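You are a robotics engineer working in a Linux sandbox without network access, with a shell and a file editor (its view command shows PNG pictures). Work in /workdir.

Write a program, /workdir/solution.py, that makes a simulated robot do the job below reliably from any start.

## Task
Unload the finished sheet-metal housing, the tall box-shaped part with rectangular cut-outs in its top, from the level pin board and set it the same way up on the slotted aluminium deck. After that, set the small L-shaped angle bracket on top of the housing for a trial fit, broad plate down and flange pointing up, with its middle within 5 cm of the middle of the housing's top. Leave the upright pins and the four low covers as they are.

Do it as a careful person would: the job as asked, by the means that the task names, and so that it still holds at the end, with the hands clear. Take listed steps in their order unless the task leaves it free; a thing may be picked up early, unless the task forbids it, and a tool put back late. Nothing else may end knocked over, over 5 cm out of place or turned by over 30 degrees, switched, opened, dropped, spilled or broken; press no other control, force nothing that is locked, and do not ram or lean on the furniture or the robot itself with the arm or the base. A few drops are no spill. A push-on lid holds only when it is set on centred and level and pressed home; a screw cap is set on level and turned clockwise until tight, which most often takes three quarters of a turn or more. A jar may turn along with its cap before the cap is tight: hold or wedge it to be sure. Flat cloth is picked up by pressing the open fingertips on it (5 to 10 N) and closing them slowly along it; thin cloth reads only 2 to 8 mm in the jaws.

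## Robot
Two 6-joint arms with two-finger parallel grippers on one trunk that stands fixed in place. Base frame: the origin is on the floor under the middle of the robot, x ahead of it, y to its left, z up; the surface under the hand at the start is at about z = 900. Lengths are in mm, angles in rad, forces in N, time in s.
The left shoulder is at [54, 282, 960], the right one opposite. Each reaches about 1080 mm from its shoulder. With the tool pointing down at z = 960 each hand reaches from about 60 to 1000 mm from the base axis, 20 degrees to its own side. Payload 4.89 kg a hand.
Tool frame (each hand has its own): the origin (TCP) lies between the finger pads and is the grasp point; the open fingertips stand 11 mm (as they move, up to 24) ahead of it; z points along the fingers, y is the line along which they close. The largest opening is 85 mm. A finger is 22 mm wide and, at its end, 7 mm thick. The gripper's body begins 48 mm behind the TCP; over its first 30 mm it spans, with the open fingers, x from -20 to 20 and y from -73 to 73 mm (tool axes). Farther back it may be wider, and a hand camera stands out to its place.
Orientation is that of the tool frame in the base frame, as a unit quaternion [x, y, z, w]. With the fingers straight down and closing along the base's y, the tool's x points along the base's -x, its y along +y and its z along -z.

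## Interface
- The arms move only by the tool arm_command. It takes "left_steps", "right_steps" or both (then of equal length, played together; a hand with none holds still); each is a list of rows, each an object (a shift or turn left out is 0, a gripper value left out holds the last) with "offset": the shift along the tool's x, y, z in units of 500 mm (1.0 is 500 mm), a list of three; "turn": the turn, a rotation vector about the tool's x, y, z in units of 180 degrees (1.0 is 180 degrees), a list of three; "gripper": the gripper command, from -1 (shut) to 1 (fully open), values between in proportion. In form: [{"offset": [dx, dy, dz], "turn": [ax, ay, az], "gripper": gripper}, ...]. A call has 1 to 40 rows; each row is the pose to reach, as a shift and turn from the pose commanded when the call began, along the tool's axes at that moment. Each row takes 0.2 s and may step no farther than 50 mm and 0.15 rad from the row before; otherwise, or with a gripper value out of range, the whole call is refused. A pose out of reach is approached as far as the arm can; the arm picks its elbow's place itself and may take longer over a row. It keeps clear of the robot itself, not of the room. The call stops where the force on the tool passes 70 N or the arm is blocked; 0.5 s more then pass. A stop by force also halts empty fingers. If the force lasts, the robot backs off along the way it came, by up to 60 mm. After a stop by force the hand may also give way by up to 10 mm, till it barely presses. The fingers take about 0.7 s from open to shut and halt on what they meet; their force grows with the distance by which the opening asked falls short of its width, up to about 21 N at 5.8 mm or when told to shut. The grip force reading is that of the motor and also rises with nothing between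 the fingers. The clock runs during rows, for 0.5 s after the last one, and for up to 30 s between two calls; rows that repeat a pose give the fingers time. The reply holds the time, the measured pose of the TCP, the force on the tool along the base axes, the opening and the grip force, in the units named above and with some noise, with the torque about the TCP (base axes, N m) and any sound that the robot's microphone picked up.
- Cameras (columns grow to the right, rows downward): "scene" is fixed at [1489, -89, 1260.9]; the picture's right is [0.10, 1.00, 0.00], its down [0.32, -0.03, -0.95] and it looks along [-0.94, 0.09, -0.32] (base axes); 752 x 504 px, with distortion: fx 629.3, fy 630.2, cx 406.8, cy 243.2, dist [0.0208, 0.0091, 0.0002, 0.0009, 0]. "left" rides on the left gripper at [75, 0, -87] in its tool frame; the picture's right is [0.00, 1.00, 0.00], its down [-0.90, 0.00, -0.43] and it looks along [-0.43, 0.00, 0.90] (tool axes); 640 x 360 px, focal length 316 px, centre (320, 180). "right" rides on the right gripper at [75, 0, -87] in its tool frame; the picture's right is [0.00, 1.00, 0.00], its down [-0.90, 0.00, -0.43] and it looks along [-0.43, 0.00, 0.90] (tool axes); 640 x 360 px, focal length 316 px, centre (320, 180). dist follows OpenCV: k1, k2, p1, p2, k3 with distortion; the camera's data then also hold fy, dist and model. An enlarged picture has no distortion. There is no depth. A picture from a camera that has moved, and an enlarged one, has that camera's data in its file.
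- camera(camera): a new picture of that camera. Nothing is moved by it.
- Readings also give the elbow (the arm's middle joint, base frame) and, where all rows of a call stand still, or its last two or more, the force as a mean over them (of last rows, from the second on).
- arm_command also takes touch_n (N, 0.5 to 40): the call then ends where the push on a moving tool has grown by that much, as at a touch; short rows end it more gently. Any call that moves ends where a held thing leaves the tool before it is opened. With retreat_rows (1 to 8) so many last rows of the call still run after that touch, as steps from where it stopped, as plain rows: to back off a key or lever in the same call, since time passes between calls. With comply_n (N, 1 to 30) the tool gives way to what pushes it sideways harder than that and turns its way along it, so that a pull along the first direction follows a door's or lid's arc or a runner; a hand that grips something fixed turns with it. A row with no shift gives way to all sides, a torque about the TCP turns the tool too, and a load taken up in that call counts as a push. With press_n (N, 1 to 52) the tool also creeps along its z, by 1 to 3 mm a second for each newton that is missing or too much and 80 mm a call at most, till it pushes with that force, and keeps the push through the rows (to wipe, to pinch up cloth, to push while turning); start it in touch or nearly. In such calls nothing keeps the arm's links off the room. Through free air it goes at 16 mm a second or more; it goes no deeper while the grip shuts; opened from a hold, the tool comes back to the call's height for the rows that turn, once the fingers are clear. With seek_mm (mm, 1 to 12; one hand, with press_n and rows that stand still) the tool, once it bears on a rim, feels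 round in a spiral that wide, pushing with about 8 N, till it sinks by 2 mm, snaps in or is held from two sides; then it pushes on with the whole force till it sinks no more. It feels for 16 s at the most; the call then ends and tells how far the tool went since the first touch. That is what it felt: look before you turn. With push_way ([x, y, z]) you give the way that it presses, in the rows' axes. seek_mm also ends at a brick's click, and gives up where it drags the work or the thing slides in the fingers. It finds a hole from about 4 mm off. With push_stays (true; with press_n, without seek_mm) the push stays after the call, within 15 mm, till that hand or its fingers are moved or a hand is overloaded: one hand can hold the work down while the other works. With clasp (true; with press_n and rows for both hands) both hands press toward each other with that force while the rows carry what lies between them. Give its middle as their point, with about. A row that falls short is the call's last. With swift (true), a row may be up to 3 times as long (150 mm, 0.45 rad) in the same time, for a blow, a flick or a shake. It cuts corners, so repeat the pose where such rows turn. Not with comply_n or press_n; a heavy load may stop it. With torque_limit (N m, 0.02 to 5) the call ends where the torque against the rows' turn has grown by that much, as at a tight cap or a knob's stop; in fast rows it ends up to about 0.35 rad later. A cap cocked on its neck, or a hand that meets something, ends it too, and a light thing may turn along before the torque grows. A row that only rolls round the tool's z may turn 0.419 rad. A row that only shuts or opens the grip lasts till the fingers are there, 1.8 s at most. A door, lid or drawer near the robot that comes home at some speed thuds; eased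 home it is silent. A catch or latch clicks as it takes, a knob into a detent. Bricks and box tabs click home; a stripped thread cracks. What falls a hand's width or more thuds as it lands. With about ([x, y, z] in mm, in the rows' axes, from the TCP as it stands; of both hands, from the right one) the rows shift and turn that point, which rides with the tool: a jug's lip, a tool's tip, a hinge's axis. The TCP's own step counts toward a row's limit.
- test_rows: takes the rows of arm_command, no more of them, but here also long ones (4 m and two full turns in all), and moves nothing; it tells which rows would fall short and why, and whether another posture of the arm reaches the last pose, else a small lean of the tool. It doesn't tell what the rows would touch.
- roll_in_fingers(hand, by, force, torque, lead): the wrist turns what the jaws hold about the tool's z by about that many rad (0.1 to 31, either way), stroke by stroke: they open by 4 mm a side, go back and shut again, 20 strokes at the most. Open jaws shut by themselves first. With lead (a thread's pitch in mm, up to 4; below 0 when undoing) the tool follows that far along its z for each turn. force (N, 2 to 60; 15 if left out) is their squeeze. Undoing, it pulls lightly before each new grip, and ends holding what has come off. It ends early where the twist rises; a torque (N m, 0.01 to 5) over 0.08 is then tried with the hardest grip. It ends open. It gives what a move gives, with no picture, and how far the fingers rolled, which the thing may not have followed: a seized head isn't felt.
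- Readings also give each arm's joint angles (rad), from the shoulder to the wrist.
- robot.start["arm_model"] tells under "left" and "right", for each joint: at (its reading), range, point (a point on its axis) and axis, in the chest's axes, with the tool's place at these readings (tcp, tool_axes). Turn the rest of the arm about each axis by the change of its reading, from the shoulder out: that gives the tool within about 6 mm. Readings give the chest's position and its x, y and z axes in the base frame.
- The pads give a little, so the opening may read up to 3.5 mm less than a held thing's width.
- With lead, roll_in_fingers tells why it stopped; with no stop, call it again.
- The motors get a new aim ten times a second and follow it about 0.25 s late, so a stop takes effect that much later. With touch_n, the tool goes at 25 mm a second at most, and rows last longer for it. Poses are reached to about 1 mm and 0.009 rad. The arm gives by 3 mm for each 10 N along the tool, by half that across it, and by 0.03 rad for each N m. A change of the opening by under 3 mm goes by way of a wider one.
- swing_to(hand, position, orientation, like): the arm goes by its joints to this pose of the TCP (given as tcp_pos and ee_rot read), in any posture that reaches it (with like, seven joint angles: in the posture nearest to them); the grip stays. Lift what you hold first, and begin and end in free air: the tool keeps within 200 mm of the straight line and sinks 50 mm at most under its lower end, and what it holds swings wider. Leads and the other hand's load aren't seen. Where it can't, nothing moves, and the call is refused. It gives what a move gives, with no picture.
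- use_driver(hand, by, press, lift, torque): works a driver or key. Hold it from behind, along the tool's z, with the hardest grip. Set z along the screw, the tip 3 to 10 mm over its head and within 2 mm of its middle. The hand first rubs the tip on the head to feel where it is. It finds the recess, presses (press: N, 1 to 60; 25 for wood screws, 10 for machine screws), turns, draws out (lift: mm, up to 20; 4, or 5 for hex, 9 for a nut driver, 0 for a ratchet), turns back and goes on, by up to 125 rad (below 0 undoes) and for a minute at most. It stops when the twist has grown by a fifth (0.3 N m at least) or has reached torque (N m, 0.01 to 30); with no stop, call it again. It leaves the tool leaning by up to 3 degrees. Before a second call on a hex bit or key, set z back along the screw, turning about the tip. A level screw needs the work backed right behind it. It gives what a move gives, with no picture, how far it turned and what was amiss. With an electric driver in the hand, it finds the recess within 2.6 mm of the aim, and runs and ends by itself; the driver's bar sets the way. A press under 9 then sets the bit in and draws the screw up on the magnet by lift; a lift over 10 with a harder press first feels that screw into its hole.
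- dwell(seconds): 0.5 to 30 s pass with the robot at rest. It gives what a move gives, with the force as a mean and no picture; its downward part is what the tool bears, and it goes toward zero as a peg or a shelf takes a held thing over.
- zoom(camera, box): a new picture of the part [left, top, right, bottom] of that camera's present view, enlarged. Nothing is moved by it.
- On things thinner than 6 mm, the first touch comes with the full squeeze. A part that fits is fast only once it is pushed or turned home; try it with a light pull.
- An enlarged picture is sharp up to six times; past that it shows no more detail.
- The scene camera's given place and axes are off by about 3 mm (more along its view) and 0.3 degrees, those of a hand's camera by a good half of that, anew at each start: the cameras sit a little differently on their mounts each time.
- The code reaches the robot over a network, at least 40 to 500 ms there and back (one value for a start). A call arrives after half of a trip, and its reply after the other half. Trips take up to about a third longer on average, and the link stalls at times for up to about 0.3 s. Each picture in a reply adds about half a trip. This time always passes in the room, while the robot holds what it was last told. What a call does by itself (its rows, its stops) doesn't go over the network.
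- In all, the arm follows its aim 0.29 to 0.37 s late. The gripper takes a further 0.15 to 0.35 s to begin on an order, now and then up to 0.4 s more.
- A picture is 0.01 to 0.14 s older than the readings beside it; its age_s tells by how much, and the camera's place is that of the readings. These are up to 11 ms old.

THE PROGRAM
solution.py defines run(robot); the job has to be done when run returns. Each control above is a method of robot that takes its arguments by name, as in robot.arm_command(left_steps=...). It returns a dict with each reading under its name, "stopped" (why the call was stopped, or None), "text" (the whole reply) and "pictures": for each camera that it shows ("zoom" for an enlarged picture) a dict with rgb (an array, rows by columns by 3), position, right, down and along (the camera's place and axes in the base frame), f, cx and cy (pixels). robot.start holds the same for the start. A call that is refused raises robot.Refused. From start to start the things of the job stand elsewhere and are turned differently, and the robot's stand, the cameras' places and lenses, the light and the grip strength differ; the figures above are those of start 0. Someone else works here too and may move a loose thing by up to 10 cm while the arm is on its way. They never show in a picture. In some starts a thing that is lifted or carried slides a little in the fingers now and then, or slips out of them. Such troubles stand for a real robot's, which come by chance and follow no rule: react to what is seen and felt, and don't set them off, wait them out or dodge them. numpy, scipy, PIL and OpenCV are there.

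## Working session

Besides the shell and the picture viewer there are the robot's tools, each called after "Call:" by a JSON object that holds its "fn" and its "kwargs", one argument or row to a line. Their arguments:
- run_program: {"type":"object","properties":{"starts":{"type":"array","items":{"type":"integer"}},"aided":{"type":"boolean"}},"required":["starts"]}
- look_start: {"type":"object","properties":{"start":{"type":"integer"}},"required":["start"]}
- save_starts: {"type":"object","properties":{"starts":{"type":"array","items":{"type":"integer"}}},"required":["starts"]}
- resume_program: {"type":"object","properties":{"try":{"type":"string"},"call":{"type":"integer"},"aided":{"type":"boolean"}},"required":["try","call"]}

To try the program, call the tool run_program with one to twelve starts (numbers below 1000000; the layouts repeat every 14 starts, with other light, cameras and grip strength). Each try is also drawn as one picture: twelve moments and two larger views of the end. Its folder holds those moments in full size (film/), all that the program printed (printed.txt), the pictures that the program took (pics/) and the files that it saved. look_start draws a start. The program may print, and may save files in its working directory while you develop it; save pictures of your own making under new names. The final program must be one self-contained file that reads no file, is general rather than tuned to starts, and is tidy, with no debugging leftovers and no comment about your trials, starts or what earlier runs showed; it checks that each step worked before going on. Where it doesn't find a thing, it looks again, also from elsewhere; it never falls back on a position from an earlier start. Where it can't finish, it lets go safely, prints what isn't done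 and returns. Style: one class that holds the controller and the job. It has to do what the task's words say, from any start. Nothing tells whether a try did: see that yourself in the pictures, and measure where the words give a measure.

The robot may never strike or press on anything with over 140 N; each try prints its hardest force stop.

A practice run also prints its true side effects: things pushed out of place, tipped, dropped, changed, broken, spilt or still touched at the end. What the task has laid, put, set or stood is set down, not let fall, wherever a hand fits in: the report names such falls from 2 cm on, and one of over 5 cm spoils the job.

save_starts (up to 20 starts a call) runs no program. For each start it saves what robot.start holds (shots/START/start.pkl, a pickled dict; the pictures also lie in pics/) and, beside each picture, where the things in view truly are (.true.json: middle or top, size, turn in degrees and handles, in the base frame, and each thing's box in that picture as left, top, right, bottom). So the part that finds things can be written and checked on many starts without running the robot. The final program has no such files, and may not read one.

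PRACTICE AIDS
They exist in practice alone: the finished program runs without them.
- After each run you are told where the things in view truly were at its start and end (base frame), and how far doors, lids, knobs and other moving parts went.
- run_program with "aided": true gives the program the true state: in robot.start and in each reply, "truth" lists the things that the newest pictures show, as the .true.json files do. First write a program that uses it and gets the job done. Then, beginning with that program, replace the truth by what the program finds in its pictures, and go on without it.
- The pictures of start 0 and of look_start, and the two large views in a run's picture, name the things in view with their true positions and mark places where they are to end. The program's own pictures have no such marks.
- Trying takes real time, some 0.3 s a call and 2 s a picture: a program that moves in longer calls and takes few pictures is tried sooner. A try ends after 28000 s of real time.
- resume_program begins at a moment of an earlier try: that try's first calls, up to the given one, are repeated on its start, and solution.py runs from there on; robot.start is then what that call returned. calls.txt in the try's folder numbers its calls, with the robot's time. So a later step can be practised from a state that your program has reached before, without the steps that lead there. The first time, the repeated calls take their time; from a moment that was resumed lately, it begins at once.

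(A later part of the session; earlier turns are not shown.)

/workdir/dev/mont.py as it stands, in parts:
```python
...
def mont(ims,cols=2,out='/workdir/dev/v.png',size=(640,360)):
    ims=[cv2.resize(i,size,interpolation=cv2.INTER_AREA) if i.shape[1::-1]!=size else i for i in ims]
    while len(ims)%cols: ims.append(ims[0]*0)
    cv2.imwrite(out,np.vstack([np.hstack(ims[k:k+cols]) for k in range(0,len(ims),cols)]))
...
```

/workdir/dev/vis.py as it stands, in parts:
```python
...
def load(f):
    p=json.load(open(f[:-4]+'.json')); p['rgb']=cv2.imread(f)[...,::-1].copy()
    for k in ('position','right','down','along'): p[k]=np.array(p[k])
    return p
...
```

View /workdir/dev/v.png

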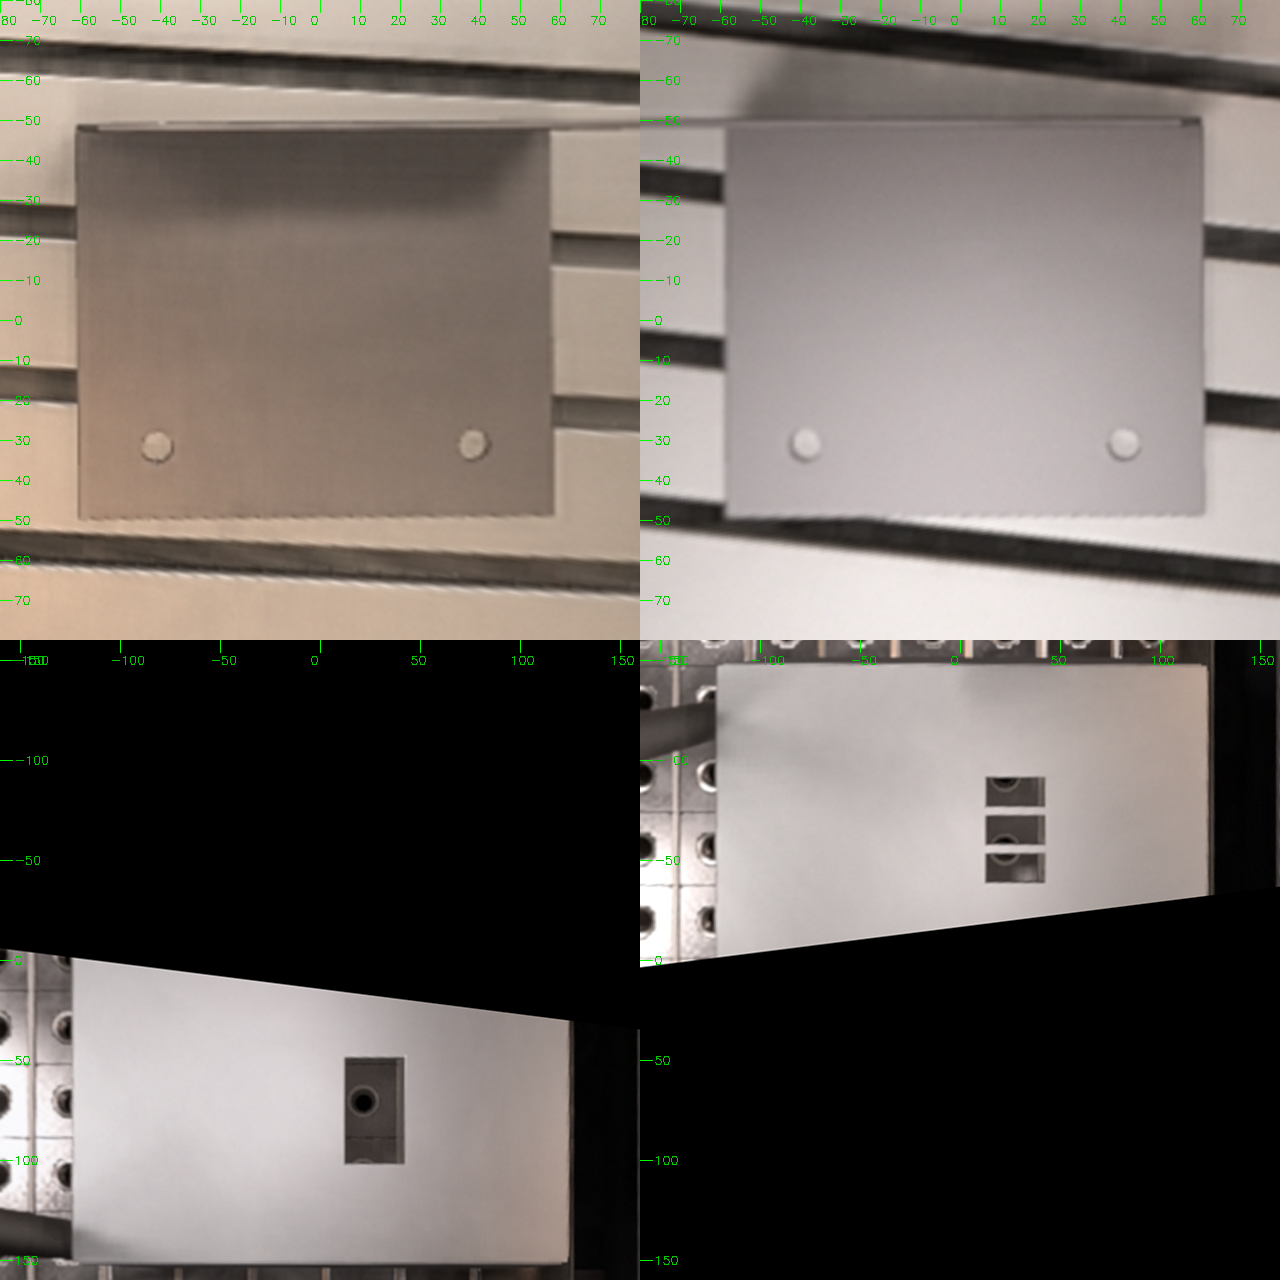

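```bash
cd /workdir; ls; ls dev runs; cat dev/a2.py
```

```text
__pycache__
dev
pics
runs
shots
solution.py
start0
dev:
a1.py
a2.py
base.py
e1.py
e2.py
h0.png
kin.py
m0.png
m1.png
m2.png
mont.py
pl.py
v.png
vis.py

runs:
002_start0
003_start0
004_start11
004_start3
005_start0
005_start1
005_start10
005_start12
005_start13
005_start2
005_start4
005_start5
005_start6
005_start7
005_start8
005_start9
006_start0
007_start0
007_start2
import numpy as np, pickle
from scipy.spatial.transform import Rotation
SIDE={'left':1,'right':-1}
DOWN=np.diag([-1.,1,-1])
def turn(x=0,y=0,z=0): return Rotation.from_rotvec([x,y,z]).as_matrix()
def wrap(a,period=2*np.pi): return (a+period/2)%period-period/2
class Job:
    def __init__(s,robot):
        s.robot=robot; s.now=robot.start; s.log=[]; s.T={}
        s.aim={h:s.pose(h) for h in SIDE}; s.note()
    def out(s,*a):
        with open('trace.txt','a') as f: print(*a,file=f)
    def note(s):
        for t in s.now.get('truth',[]): s.T[t['name']]=t
    def pose(s,h): return np.array(s.now[h+'_tcp_pos']),Rotation.from_quat(s.now[h+'_ee_rot']).as_matrix()
    def show(s,tag):
        l=s.now
        s.out(tag,'t',l['time_s'],'STOP '+l['stopped'] if l['stopped'] else '',[ (k,v) for k,v in l.items() if not k.startswith(('left_','right_','chest','left joints','right joints')) and k not in('stopped','text','time_s','truth','pictures')])
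        for h in SIDE: s.out('     ',h,l[h+'_tcp_pos'],'F',l[h+'_force'],'M',l[h+'_moment'],'gap',l[h+'_finger_gap'],l[h+'_finger_force'])
        s.out('      truth',[(t['name'][-7:],t['centre'],t['yaw'],t['tilt']) for t in l.get('truth',[]) if t['name'] in ('bent metal housing','bent angle bracket')])
    def move(s,tag,goals,step=45,gap=None,hold=0,**opt):
        n=1; d={}
        for h,(p,R) in goals.items():
            p0,R0=s.aim[h]
            d[h]=(R0.T@(np.array(p,float)-p0),Rotation.from_matrix(R0.T@R).as_rotvec())
            n=max(n,int(np.ceil(np.linalg.norm(d[h][0])/step)),int(np.ceil(np.linalg.norm(d[h][1])/0.13)))
        n=min(n,40-hold)
        rows={}
        for h,(a,b) in d.items():
            rows[h+'_steps']=[dict(offset=list(a*min(i/n,1)/500),turn=list(b*min(i/n,1)/np.pi),**({} if gap is None else {'gripper':gap/42.5-1})) for i in range(1,n+hold+1)]
        s.now=s.robot.arm_command(**rows,**opt); s.note(); s.show(tag)
        for h,(p,R) in goals.items():
            pm,Rm=s.pose(h)
            ok=not s.now['stopped'] and (opt.get('clasp') or np.linalg.norm(pm-p)<4)
            s.aim[h]=(np.array(p,float) if ok else pm, R if Rotation.from_matrix(Rm.T@R).magnitude()<.03 else Rm)
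        return not s.now['stopped']
    def look(s,tag,*hands):
        for h in hands:
            r=s.robot.camera(camera=h)
            for t in r['truth']: s.T[t['name']]=t
            s.log.append(dict(tag=tag,hand=h,pic=r['pictures'][h],truth=dict(s.T),seen=[t['name'] for t in r['truth']],gap=s.now[h+'_finger_gap'],tool=s.pose(h)))
    def dwell(s,tag,t=1):
        s.now=s.robot.dwell(seconds=t); s.note(); s.show(tag)
    def thing(s,n):
        t=s.T[n]; return np.array(t['centre']),np.radians(t['yaw'])
    def cl(s,c,yaw,off,z):
        out={}
        for h,k in SIDE.items():
            Z=turn(z=yaw)
            out[h]=(np.r_[c[:2],z]+Z@[0,k*(165+off),0],Z@turn(y=-.2)@turn(x=-k*.5)@turn(z=k*np.pi/2)@DOWN)
        return out
    def carry(s,tag,d,step=20,hold=0):
        pl,pr=s.pose('left')[0],s.pose('right')[0]
        return s.move(tag,{h:(s.aim[h][0]+d,s.aim[h][1]) for h in SIDE},step=step,hold=hold,clasp=True,press_n=35,about=list(s.aim['right'][1].T@(pl-pr)/2))
    def run(s):
        H,Bk='bent metal housing','bent angle bracket'
        s.move('survey',{'left':([680,230,1270],turn(y=-.15)@DOWN),'right':([680,-150,1270],turn(y=-.15)@DOWN)})
        s.look('survey','left','right')
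        deck=np.array(s.T['slotted aluminium deck']['top'])
        s.move('deck',{'left':([deck[0]+90,230,1300],turn(y=.25)@DOWN),'right':([deck[0]+20,-300,1320],turn(y=.25)@DOWN)})
        s.look('deck','left','right')
        c,yaw=s.thing(H); yaw=wrap(yaw-np.pi/2,np.pi)
        s.move('turn',s.cl(c-[200,0,0],yaw,20,1100))
        s.move('hover',s.cl(c-[20,0,0],yaw,20,1020))
        s.look('hover','left','right')
        c,yaw=s.thing(H); yaw=wrap(yaw-np.pi/2,np.pi)
        s.move('above',s.cl(c,yaw,14,960),step=25)
        s.look('above','left','right')
        c,yaw=s.thing(H); yaw=wrap(yaw-np.pi/2,np.pi)
        s.move('above',s.cl(c,yaw,14,950),step=25)
        s.move('down',s.cl(c,yaw,14,870),step=10,touch_n=8)
        s.look('down','left','right')
        s.move('in',s.cl(c,yaw,2,870),step=4)
        s.carry('press',np.zeros(3),hold=7)
        s.look('pressed','left','right')
        s.carry('lift',np.array([-10,0,15.]),step=5,hold=3)
        s.carry('rise',np.array([-25,0,80.]),step=10,hold=3)
        s.look('lifted','left','right')
        b,_=s.thing(Bk)
        gy=max(c[1],b[1]+400); sh=min(gy-c[1],80)
        s.carry('shift',np.array([-35,sh,0.]),step=15,hold=3)
        s.carry('over',np.array([-130,0,0.]),step=15,hold=3)
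        s.carry('over',np.array([deck[0]+70-c[0]+200,0,0.]),step=15,hold=3)
        s.carry('across',np.array([-70,gy-c[1]-sh,0.]),step=15,hold=3)
        s.look('carried','left','right')
        for i in range(12):
            s.carry('lower',np.array([0,0,-3.]),step=2,hold=3)
            if s.now['left_force'][2]+s.now['right_force'][2]>-2: break
        s.aim={h:(s.pose(h)[0],s.aim[h][1]) for h in SIDE}
        c=np.array([deck[0],gy,0])
        s.move('open',{h:(s.aim[h][0]+[0,SIDE[h]*25,0],s.aim[h][1]) for h in SIDE},step=5)
        s.move('up',s.cl(c,yaw,30,1110),step=30)
        s.look('placed','left','right')
        b,by=s.thing(Bk)
        s.move('away',{'left':([400,560,1250],DOWN),'right':([b[0]+30,b[1],1200],turn(y=.25)@DOWN)})
        s.look('bracket','right')
        def grasp(z):
            b,by=s.thing(Bk)
            th=wrap(by-np.pi/2,np.pi)
            return {'right':(np.r_[b[:2]-49*np.array([np.cos(by),np.sin(by)]),z],turn(z=th)@DOWN)}
        for k in range(3):
            s.move('bhover',grasp(1060))
            s.look('bhover','right')
            s.move('babove',grasp(990),gap=50,step=25)
            s.look('babove','right')
            s.move('babove',grasp(988),gap=50,step=25)
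            s.move('bdown',grasp(935),step=10,touch_n=6)
            s.look('bdown','right')
            s.dwell('tare')
            b,by=s.thing(Bk)
            s.move('close',{'right':s.aim['right']},gap=0,hold=2)
            p,R=s.aim['right']
            s.move('blift',{'right':(p+[0,0,15],R)},step=5,hold=5)
            s.look('held','right')
            c,yaw=s.thing(H)
            rel=R.T@(np.r_[b[:2],935]-p)
            R2=turn(z=wrap(np.pi/2-by) if abs(wrap(np.pi/2-by))<np.pi/2 else wrap(-by) if abs(wrap(-by))<np.pi/2 else wrap(np.pi-by))@R
            at=lambda x,y,z:{'right':(np.array([x,y,z])-R2@rel,R2)}
            s.move('bnear',at(c[0],c[1]-150-105,950),step=25,hold=5)
            s.look('held','right')
            s.move('brise',at(c[0],c[1]-150-105,1035),step=25,hold=5)
            if s.now['right_finger_gap']<1: s.move('reopen',{'right':(s.aim['right'][0]*[1,1,0]+[0,0,1100],s.aim['right'][1])},gap=85); s.look('lost','right'); continue
            s.move('bover',at(c[0],c[1],1035),step=25,hold=5)
            s.look('held_over','right')
            if s.now['right_finger_gap']<1: s.move('reopen',{'right':(s.aim['right'][0]*[1,1,0]+[0,0,1200],s.aim['right'][1])},gap=85); s.look('lost','right'); return
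            break
        s.move('bset',at(c[0],c[1],1010),step=3,touch_n=8)
        s.aim['right']=(s.pose('right')[0],s.aim['right'][1])
        s.move('bopen',{'right':s.aim['right']},gap=50,hold=2)
        p,R=s.aim['right']
        s.move('bup',{'right':(p+[0,0,70],R)},step=20)
        s.look('set','right')
        s.move('check',{'right':([c[0]-30,c[1]-130,1230],turn(x=.3)@DOWN),'left':([c[0],c[1]+220,1250],turn(x=-.3)@DOWN)},gap=85)
        s.look('final','left','right')
def robot_test(s,g):
    p,R=g['right']; p0,R0=s.aim['right']
    r=s.robot.test_rows(right_steps=[dict(offset=list(R0.T@(p-p0)/500),turn=list(Rotation.from_matrix(R0.T@R).as_rotvec()/np.pi))])
    return {k:v for k,v in r.items() if k not in('truth','pictures')}
def run(robot):
    j=Job(robot)
    try: j.run()
    finally: pickle.dump(j.log,open('log.pkl','wb'))
```

```bash
cd /workdir; cat dev/base.py dev/kin.py dev/vis.py dev/mont.py dev/pl.py
```

```text
import numpy as np, pickle
from scipy.spatial.transform import Rotation as Rot
DOWN = np.array([[-1.,0,0],[0,1,0],[0,0,-1]])
def rz(a): return Rot.from_rotvec([0,0,a]).as_matrix()
def ry(a): return Rot.from_rotvec([0,a,0]).as_matrix()
def rx(a): return Rot.from_rotvec([a,0,0]).as_matrix()
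class B:
    def __init__(s, robot):
        s.r=robot; s.last=robot.start; s.n=0; s.log=[]
    def pose(s,h):
        return np.array(s.last[h+'_tcp_pos']), Rot.from_quat(s.last[h+'_ee_rot']).as_matrix()
    def rows(s,h,p,R,n,grip=None):
        p0,R0=s.pose(h)
        d=R0.T@(np.array(p,float)-p0); rv=Rot.from_matrix(R0.T@R).as_rotvec()
        out=[]
        for i in range(1,n+1):
            row={'offset':list(d*i/n/500),'turn':list(rv*i/n/np.pi)}
            if grip is not None: row['gripper']=grip
            out.append(row)
        return out
    def move(s,step=40,grip=None,**kw):
        tg={h:kw.pop(h) for h in ('left','right') if h in kw}
        n=1
        for h,(p,R) in tg.items():
            p0,R0=s.pose(h)
            n=max(n,int(np.ceil(np.linalg.norm(np.array(p)-p0)/step)),int(np.ceil(Rot.from_matrix(R0.T@R).magnitude()/0.13)))
        n=min(n,40)
        s.last=s.r.arm_command(**{h+'_steps':s.rows(h,p,R,n,grip) for h,(p,R) in tg.items()},**kw)
        s.show()
        return s.last
    def show(s):
        l=s.last
        print('t',l['time_s'],'stopped',l['stopped'])
        for h in ('left','right'):
            print('  ',h,l[h+'_tcp_pos'],l[h+'_ee_rot'],'F',l[h+'_force'],'M',l[h+'_moment'],'gap',l[h+'_finger_gap'],l[h+'_finger_force'],'q',l[h+'_joint angles'])
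    def pic(s,c):
        r=s.r.camera(camera=c); s.log.append((c,r['pictures'][c],r.get('truth')))
        return r
    def save(s):
        pickle.dump(s.log,open('log.pkl','wb'))
import numpy as np,pickle
from scipy.spatial.transform import Rotation as Rot
M=pickle.load(open('/workdir/shots/0/start.pkl','rb'))['arm_model']
def fk(h,q,pts=False):
    m=M[h]; R=np.eye(3); t=np.zeros(3); P=[];A=[]
    for a,pt,ax,qq in zip(m['at'],m['point'],m['axis'],q):
        pt=np.array(pt);ax=np.array(ax)
        P.append(R@pt+t+[0,0,960]);A.append(R@ax)
        if not ax.any(): continue
        r=Rot.from_rotvec(ax/np.linalg.norm(ax)*(qq-a)).as_matrix()
        t=R@(pt-r@pt)+t; R=R@r
    p=R@np.array(m['tcp'])+t+[0,0,960]; T=R@np.array(m['tool_axes']).T
    return (p,T,np.array(P),np.array(A)) if pts else (p,T)
def ik(h,p,R,q=None):
    m=M[h]; q=np.array(m['at'] if q is None else q,float); lo,hi=np.array(m['range']).T
    for i in range(150):
        p0,T,P,A=fk(h,q,True)
        e=np.r_[p-p0,300*Rot.from_matrix(R@T.T).as_rotvec()]
        if np.linalg.norm(e)<.2: break
        J=np.vstack([np.cross(A,p0-P).T,300*A.T])
        dq=J.T@np.linalg.solve(J@J.T+100*np.eye(6),e)
        dq*=min(1,.3/np.abs(dq).max())
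        q=np.clip(q+dq,lo,hi)
    return q,np.linalg.norm(e)
import numpy as np, cv2, pickle, json
def proj(p,P):
    P=np.asarray(P,float)-np.asarray(p['position'])
    z=P@np.asarray(p['along']); x=P@np.asarray(p['right'])/z; y=P@np.asarray(p['down'])/z
    d=p.get('dist')
    if d is not None:
        k1,k2,p1,p2,k3=d; r2=x*x+y*y; k=1+k1*r2+k2*r2**2+k3*r2**3
        x,y=x*k+2*p1*x*y+p2*(r2+2*x*x), y*k+p1*(r2+2*y*y)+2*p2*x*y
    return np.stack([p['f']*x+p['cx'],p.get('fy',p['f'])*y+p['cy']],-1)
def rect(p,z,x0,x1,y0,y1,s=1):
    X,Y=np.meshgrid(np.arange(x0,x1,1/s),np.arange(y0,y1,1/s),indexing='ij')
    uv=proj(p,np.stack([X,Y,np.full_like(X,z)],-1)).astype(np.float32)
    return cv2.remap(np.ascontiguousarray(p['rgb'][...,::-1]),uv[...,0],uv[...,1],cv2.INTER_CUBIC)
def grid(im,x0,y0,s,step=50):
    im=im.copy()
    for x in range(int(np.ceil(x0/step))*step,int(x0+im.shape[0]/s),step):
        r=int((x-x0)*s); cv2.line(im,(0,r),(12,r),(0,255,0),1); cv2.putText(im,str(x),(14,r+4),0,.4,(0,200,0))
    for y in range(int(np.ceil(y0/step))*step,int(y0+im.shape[1]/s),step):
        r=int((y-y0)*s); cv2.line(im,(r,0),(r,12),(0,255,0),1); cv2.putText(im,str(y),(r-10,24),0,.4,(0,200,0))
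    return im
def load(f):
    p=json.load(open(f[:-4]+'.json')); p['rgb']=cv2.imread(f)[...,::-1].copy()
    for k in ('position','right','down','along'): p[k]=np.array(p[k])
    return p
def ray(p,u,v):
    x=(u-p['cx'])/p['f']; y=(v-p['cy'])/p.get('fy',p['f'])
    if p.get('dist') is not None:
        x,y=cv2.undistortPoints(np.array([[[x,y]]],float),np.eye(3),np.array(p['dist'],float))[0,0]
    d=p['along']+x*p['right']+y*p['down']; return d/np.linalg.norm(d)
def tri(obs):
    A=np.zeros((3,3));b=np.zeros(3)
    for p,u,v in obs:
        d=ray(p,u,v); M=np.eye(3)-np.outer(d,d); A+=M; b+=M@p['position']
    return np.linalg.solve(A,b)
import sys,cv2,numpy as np
def mont(ims,cols=2,out='/workdir/dev/v.png',size=(640,360)):
    ims=[cv2.resize(i,size,interpolation=cv2.INTER_AREA) if i.shape[1::-1]!=size else i for i in ims]
    while len(ims)%cols: ims.append(ims[0]*0)
    cv2.imwrite(out,np.vstack([np.hstack(ims[k:k+cols]) for k in range(0,len(ims),cols)]))
if __name__=='__main__':
    mont([cv2.imread(f) for f in sys.argv[1:]])
import sys,re
L=open(sys.argv[1]).read().split('\n')
out=[];cur=''
for l in L:
    if l.startswith('      '):
        l=re.sub(r' M \[.*?\]','',l.strip()).replace('truth ','').replace("'",'').replace('.0,',',').replace('.0]',']').replace(', ',',')
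        cur+=' | '+l
    else:
        out.append(cur); cur=l.replace(' []','')[:int(sys.argv[2]) if len(sys.argv)>2 else 60]
print('\n'.join(out))
```

```bash
cd /workdir; cat > dev/ds.py <<'E'
import pickle,glob,numpy as np
def logs():
    for s in range(14):
        f=glob.glob(f'/workdir/runs/00[45]_start{s}/log.pkl')
        yield s,pickle.load(open(f[0],'rb'))
def log(s):
    return pickle.load(open(glob.glob(f'/workdir/runs/00[45]_start{s}/log.pkl')[0],'rb'))
E
cd dev; python3 -c "
from ds import *
from mont import mont
L=log(0)
print([(l['tag'],l['hand']) for l in L])
print(L[0]['pic'].keys(), L[0]['truth'])
sel=[l for l in L if l['tag'] in('survey','deck','hover','above','down','placed')]
mont([l['pic']['rgb'][...,::-1] for l in sel],cols=2,size=(560,315))
"; python3 -c "
import pickle
s=pickle.load(open('/workdir/shots/0/start.pkl','rb'))
print(s.keys()); print(s['arm_model'])
"
```

```text
[('survey', 'left'), ('survey', 'right'), ('deck', 'left'), ('deck', 'right'), ('hover', 'left'), ('hover', 'right'), ('above', 'left'), ('above', 'right'), ('down', 'left'), ('down', 'right'), ('pressed', 'left'), ('pressed', 'right'), ('lifted', 'left'), ('lifted', 'right'), ('carried', 'left'), ('carried', 'right'), ('placed', 'left'), ('placed', 'right'), ('bracket', 'right'), ('bhover', 'right'), ('babove', 'right'), ('bdown', 'right'), ('held', 'right'), ('held', 'right'), ('held_over', 'right'), ('set', 'right'), ('final', 'left'), ('final', 'right')]
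dict_keys(['position', 'right', 'down', 'along', 'f', 'cx', 'cy', 'age_s', 'rgb']) {'bent metal housing': {'name': 'bent metal housing', 'centre': [889.0, 13.0, 867.0], 'size': [300.0, 248.0, 85.0], 'yaw': 90.0, 'tilt': 0, 'foot_top_z': [825.0, 910.0]}, 'slotted aluminium deck': {'name': 'slotted aluminium deck', 'top': [460.0, 130.0, 900.0], 'size': [1640.0, 440.0], 'yaw': 90.0}, 'bent angle bracket': {'name': 'bent angle bracket', 'centre': [351.0, -201.0, 930.0], 'size': [100.0, 120.0, 60.0], 'yaw': -128.0, 'tilt': 0, 'foot_top_z': [900.0, 960.0]}, 'locating pin': {'name': 'locating pin', 'centre': [1052.0, 336.0, 1067.0], 'size': [22.0, 22.0, 319.0], 'yaw': 90.0, 'tilt': 10, 'foot_top_z': [908.0, 1227.0]}}
dict_keys(['stopped', 'text', 'time_s', 'left_tcp_pos', 'left_ee_rot', 'left_force', 'left_moment', 'left_finger_gap', 'left_finger_force', 'left_joint angles', 'left_elbow', 'right_tcp_pos', 'right_ee_rot', 'right_force', 'right_moment', 'right_finger_gap', 'right_finger_force', 'right_joint angles', 'right_elbow', 'chest position', 'chest axes', 'pictures', 'arm_model'])
{'left': {'at': [0.04468, -0.02199, 0.0, 1.45683, 1.43484, 1.5708, 0.04468], 'range': [[-2.96706, 2.96706], [-1.65806, 1.95477], [0.0, 0.0], [0.03491, 2.86234], [-1.15192, 4.76475], [-2.96706, 2.96706], [-3.05433, 3.05433]], 'point': [[60.0, 420.0, 0.0], [53.8, 282.1, 0.0], [53.8, 282.1, 0.0], [50.3, 413.4, 424.9], [438.3, 396.1, 478.1], [432.6, 269.2, 478.1], [532.6, 264.7, 378.1]], 'axis': [[0.0, 0.0, -1.0], [0.0447, 0.999, 0.0], [0.0, 0.0, 0.0], [0.0447, 0.999, 0.0], [-0.0447, -0.999, 0.0], [0.999, -0.0447, 0.0001], [-0.0001, 0.0001, 1.0]], 'slides': [False, False, False, False, False, False, False], 'tcp': [532.6, 264.7, 236.0], 'tool_axes': [[-1.0, 0.0, -0.0001], [0.0, 1.0, -0.0001], [0.0001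, -0.0001, -1.0]]}, 'right': {'at': [0.09599, -0.07435, 0.0, 1.61722, 1.54305, 1.5708, 0.09599], 'range': [[-2.96706, 2.96706], [-1.65806, 1.95477], [0.0, 0.0], [0.03491, 2.86234], [-1.15192, 4.76475], [-2.96706, 2.96706], [-3.05433, 3.05433]], 'point': [[60.0, -420.0, 0.0], [46.8, -282.6, 0.0], [46.8, -282.6, 0.0], [27.9, -416.1, 423.8], [418.0, -378.5, 434.7], [405.8, -252.1, 434.7], [505.4, -242.5, 334.7]], 'axis': [[0.0, 0.0, 1.0], [-0.0958, 0.9954, 0.0], [0.0, 0.0, 0.0], [-0.0958, 0.9954, 0.0], [0.0958, -0.9954, 0.0], [-0.9954, -0.0958, 0.0], [0.0, 0.0001, -1.0]], 'slides': [False, False, False, False, False, False, False], 'tcp': [505.4, -242.5, 192.7], 'tool_axes': [[-1.0, 0.0, 0.0], [0.0, 1.0, 0.0001], [0.0, 0.0001, -1.0]]}}
```

View /workdir/dev/v.png

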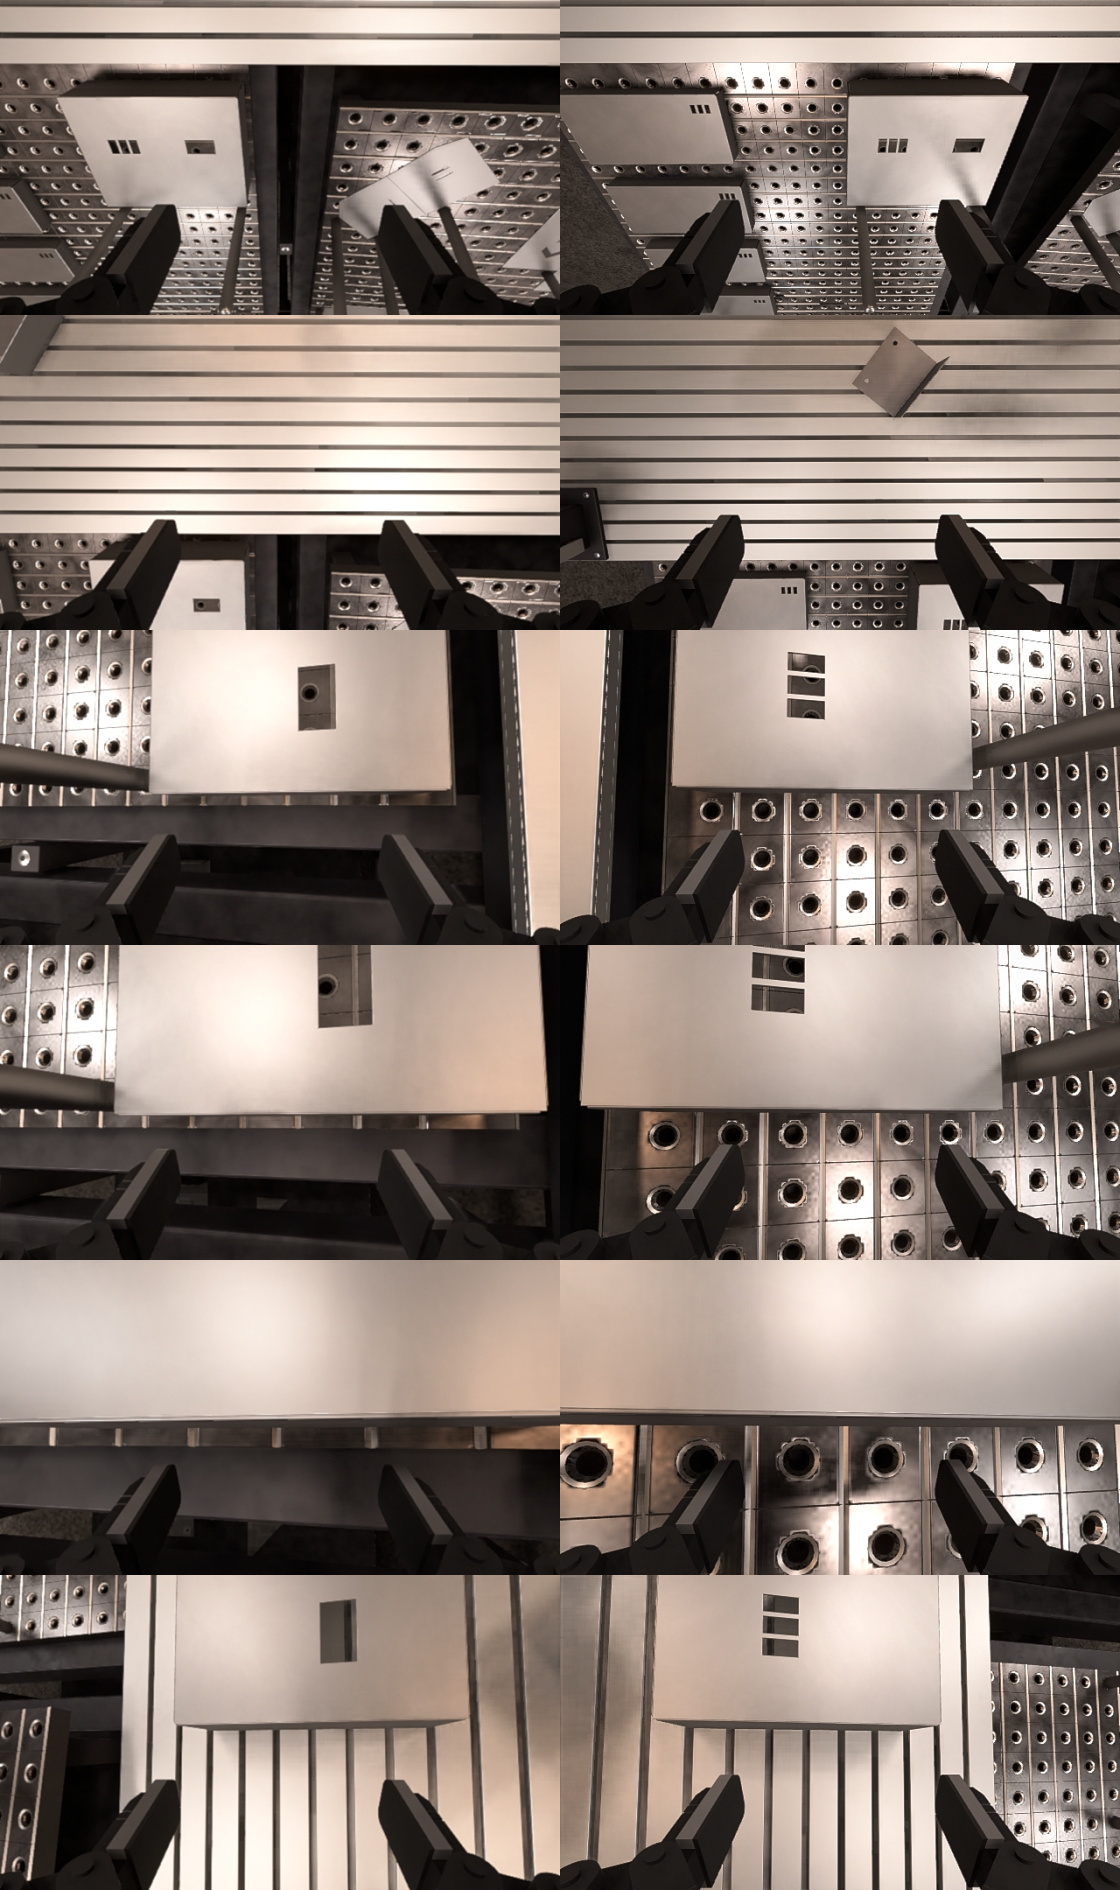

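```bash
cd /workdir/dev; cat > v1.py <<'E'
import itertools
import cv2
import numpy as np
from scipy.spatial.transform import Rotation

def turn(x=0.0, y=0.0, z=0.0):
    return Rotation.from_rotvec([x, y, z]).as_matrix()

def box(x0, x1, y0, y1, z):
    c = [(x0, y0, z), (x1, y0, z), (x1, y1, z), (x0, y1, z)]
    return list(zip(c, c[1:] + c[:1]))

def lattice(*axes):
    return np.stack(np.meshgrid(*axes, indexing='ij'), -1).reshape(-1, len(axes)).astype(float)

def model(edges, plain, pitch):
    pts, way = [], []
    for a, b in np.array(edges, float):
        n = int(np.ceil(np.linalg.norm(b - a) / pitch))
        pts += [a + (b - a) * (i + 0.5) / n for i in range(n)]
        way += [b - a] * n
    return np.float32(np.vstack([pts, plain])), np.float32(way)

CUT = [(48, 101), (-55, -40), (-74, -59), (-93, -78)]
top = lattice(np.linspace(-108, 108, 9), np.linspace(-134, 134, 9), [85])
HOUSING = model(box(-124, 124, -150, 150, 85) + [e for a, b in CUT for e in box(-42, -12, a, b, 85)],
                top[(abs(top[:, 0] + 27) > 25) | (abs(top[:, 1]) > 115)], 12)
BRACKET = model(box(-49, 50, -60, 60, 1) + [((-49, -60, 1), (-49, -60, 60)), ((-49, -60, 60), (-49, 60, 60)), ((-49, 60, 60), (-49, 60, 1))],
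                np.vstack([lattice(np.linspace(-36, 38, 6), np.linspace(-48, 48, 6), [2]), lattice([-49], np.linspace(-48, 48, 6), [20, 42])]), 10)
BINS = 12
P = dict(m0=.012, rough=.03, base=.3, wplain=1.)
def view(pic, gap):
    grey = cv2.GaussianBlur(np.log(pic['rgb'].astype(np.float32).mean(2) + 25), (0, 0), 0.9)
    size, angle = cv2.cartToPolar(cv2.Sobel(grey, -1, 1, 0, scale=1 / 8), cv2.Sobel(grey, -1, 0, 1, scale=1 / 8))
    ridge = size ** 2 / (size ** 2 + P['m0'] ** 2) * (size / (cv2.dilate(size, np.ones((3, 3))) + 1e-6)) ** 2
    edges = [ridge * np.clip(3 * np.cos(2 * (angle - np.pi / 2 - k * np.pi / BINS)) - 1.8, 0, 1) for k in range(BINS)]
    rough = cv2.dilate(size ** 2 / (size ** 2 + P['rough'] ** 2), np.ones((3, 3)))
    seen = np.zeros(grey.shape, np.uint8)
    seen[2:-2, 2:-2] = 1
    for s in (-1, 1):
        g = gap / 2
        tip = 26 - gap * 0.15
        pts = np.array([(x, s * y, z) for x, y, z in [(13, g - 2, tip), (13, g + 10, tip), (-13, g - 2, tip), (-13, g - 2, -30), (22, g - 2, -35), (22, g + 32, -35), (13, g + 14, -15), (-20, g+32, -40)]])
        q = (pts - [75, 0, -87]) @ np.array([[0, 1, 0], [-.9, 0, -.43], [-.43, 0, .9]]).T
        uv = q[:, :2] / q[:, 2:] * pic['f'] + [pic['cx'], pic['cy']]
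        cv2.fillConvexPoly(seen, cv2.convexHull(np.int32(uv)), 0)
    axes = np.array([pic['right'], pic['down'], pic['along']])
    return dict(pic, axes=axes, edges=edges, rough=rough, seen=seen, maps={})

def maps(v, r):
    if r not in v['maps']:
        k = cv2.getStructuringElement(cv2.MORPH_ELLIPSE, (2 * r + 1,) * 2)
        e = [cv2.GaussianBlur(cv2.dilate(x, k), (0, 0), 0.5 + r / 3) - P['base'] for x in v['edges']]
        v['maps'][r] = np.float32(np.array(e + [(0.15 - v['rough']) * P['wplain']]) * v['seen'])
    return v['maps'][r]

def sample(mdl, v, p, R, r):
    pts, way = mdl
    n = len(way)
    A = np.float32(v['axes'] @ R)
    q = (A.reshape(-1, 3) @ pts.T).reshape(len(p), 3, -1) + np.float32((p - v['position']) @ v['axes'].T)[..., None]
    t = (A.reshape(-1, 3) @ way.T).reshape(len(p), 3, -1)
    depth = np.maximum(q[:, 2], 1)
    x, y = q[:, 0] / depth, q[:, 1] / depth
    h, w = v['seen'].shape
    at = np.clip(y * v['f'] + v['cy'] + OFF, 0, h - 1).astype(np.int32) * w + np.clip(x * v['f'] + v['cx'] + OFF, 0, w - 1).astype(np.int32)
    ch = np.full(at.shape, BINS, np.int32)
    ch[:, :n] = (cv2.phase(t[:, 0] - x[:, :n] * t[:, 2], t[:, 1] - y[:, :n] * t[:, 2]) * (BINS / np.pi) + 0.5).astype(np.int32) % BINS
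    return maps(v, r).ravel()[ch * (h * w) + at], v['seen'].ravel()[at]
OFF=0.5
def fit(mdl, views, p0, R0, span, cell=8.0, beam=60):
    arm = np.hypot(*mdl[0][:, :2].T).mean()
    unit = np.array([1, 1, 1, 1 / arm, 1 / arm, 1 / arm])
    span = np.array(span) / unit
    trial = lattice(*[np.arange(-(s // cell), s // cell + 1) * cell for s in span])
    steps = lattice(*[(-1, 0, 1) if s else (0,) for s in span])
    def poses(t):
        t = t * unit
        return p0 + t[:, :3] @ R0.T, R0 @ Rotation.from_rotvec(t[:, 3:]).as_matrix()
    while True:
        score = np.zeros(len(trial))
        for i in range(0, len(trial), 2000):
            p, R = poses(trial[i:i + 2000])
            for v in views:
                r = int(0.6 * cell * v['f'] / (v['position'][2] - p0[2] - mdl[0][:, 2].mean()))
                score[i:i + 2000] += sample(mdl, v, p, R, r)[0].sum(1)
        trial = trial[np.argsort(-score)[:beam]]
        if cell < 0.6:
            break
        cell /= 2
        beam = max(beam // 2, 12)
        trial = np.unique((trial[:, None] + steps * cell).reshape(-1, 6), axis=0)
    p, R = poses(trial[:1])
    val, seen = (np.concatenate(a) for a in zip(*[sample(mdl, v, p, R, 1) for v in views]))
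    n = len(mdl[1])
    return p[0], R[0], dict(q=val.sum() / max(seen.sum(), 1), e=val[:, :n].sum() / max(seen[:, :n].sum(), 1) + P['base'], pl=val[:, n:].sum() / max(seen[:, n:].sum(), 1), vis=seen[:, :n].any(0).mean())
E
cat > t1.py <<'E'
from ds import *; from v1 import *; from mont import mont
L=log(9); ims=[]
for l in L:
    if (l['tag'],l['hand']) in [('survey','left'),('babove','right'),('held','right'),('held_over','right'),('set','right'),('bdown','right'),('final','right')]:
        v=view(l['pic'],l['gap']); im=np.uint8(255*(l['pic']['rgb'][...,::-1]/255)**.5)
        c,_=cv2.findContours(v['seen'],cv2.RETR_LIST,cv2.CHAIN_APPROX_NONE); im=np.ascontiguousarray(im); cv2.drawContours(im,c,-1,(0,255,0),1); ims.append(im); print(l['tag'],l['gap'])
mont(ims)
E
python3 t1.py
```

```text
survey 85.3
babove 50.3
bdown 50.3
held 1.9
held 1.9
held_over 1.9
set 50.0
final 85.3
```

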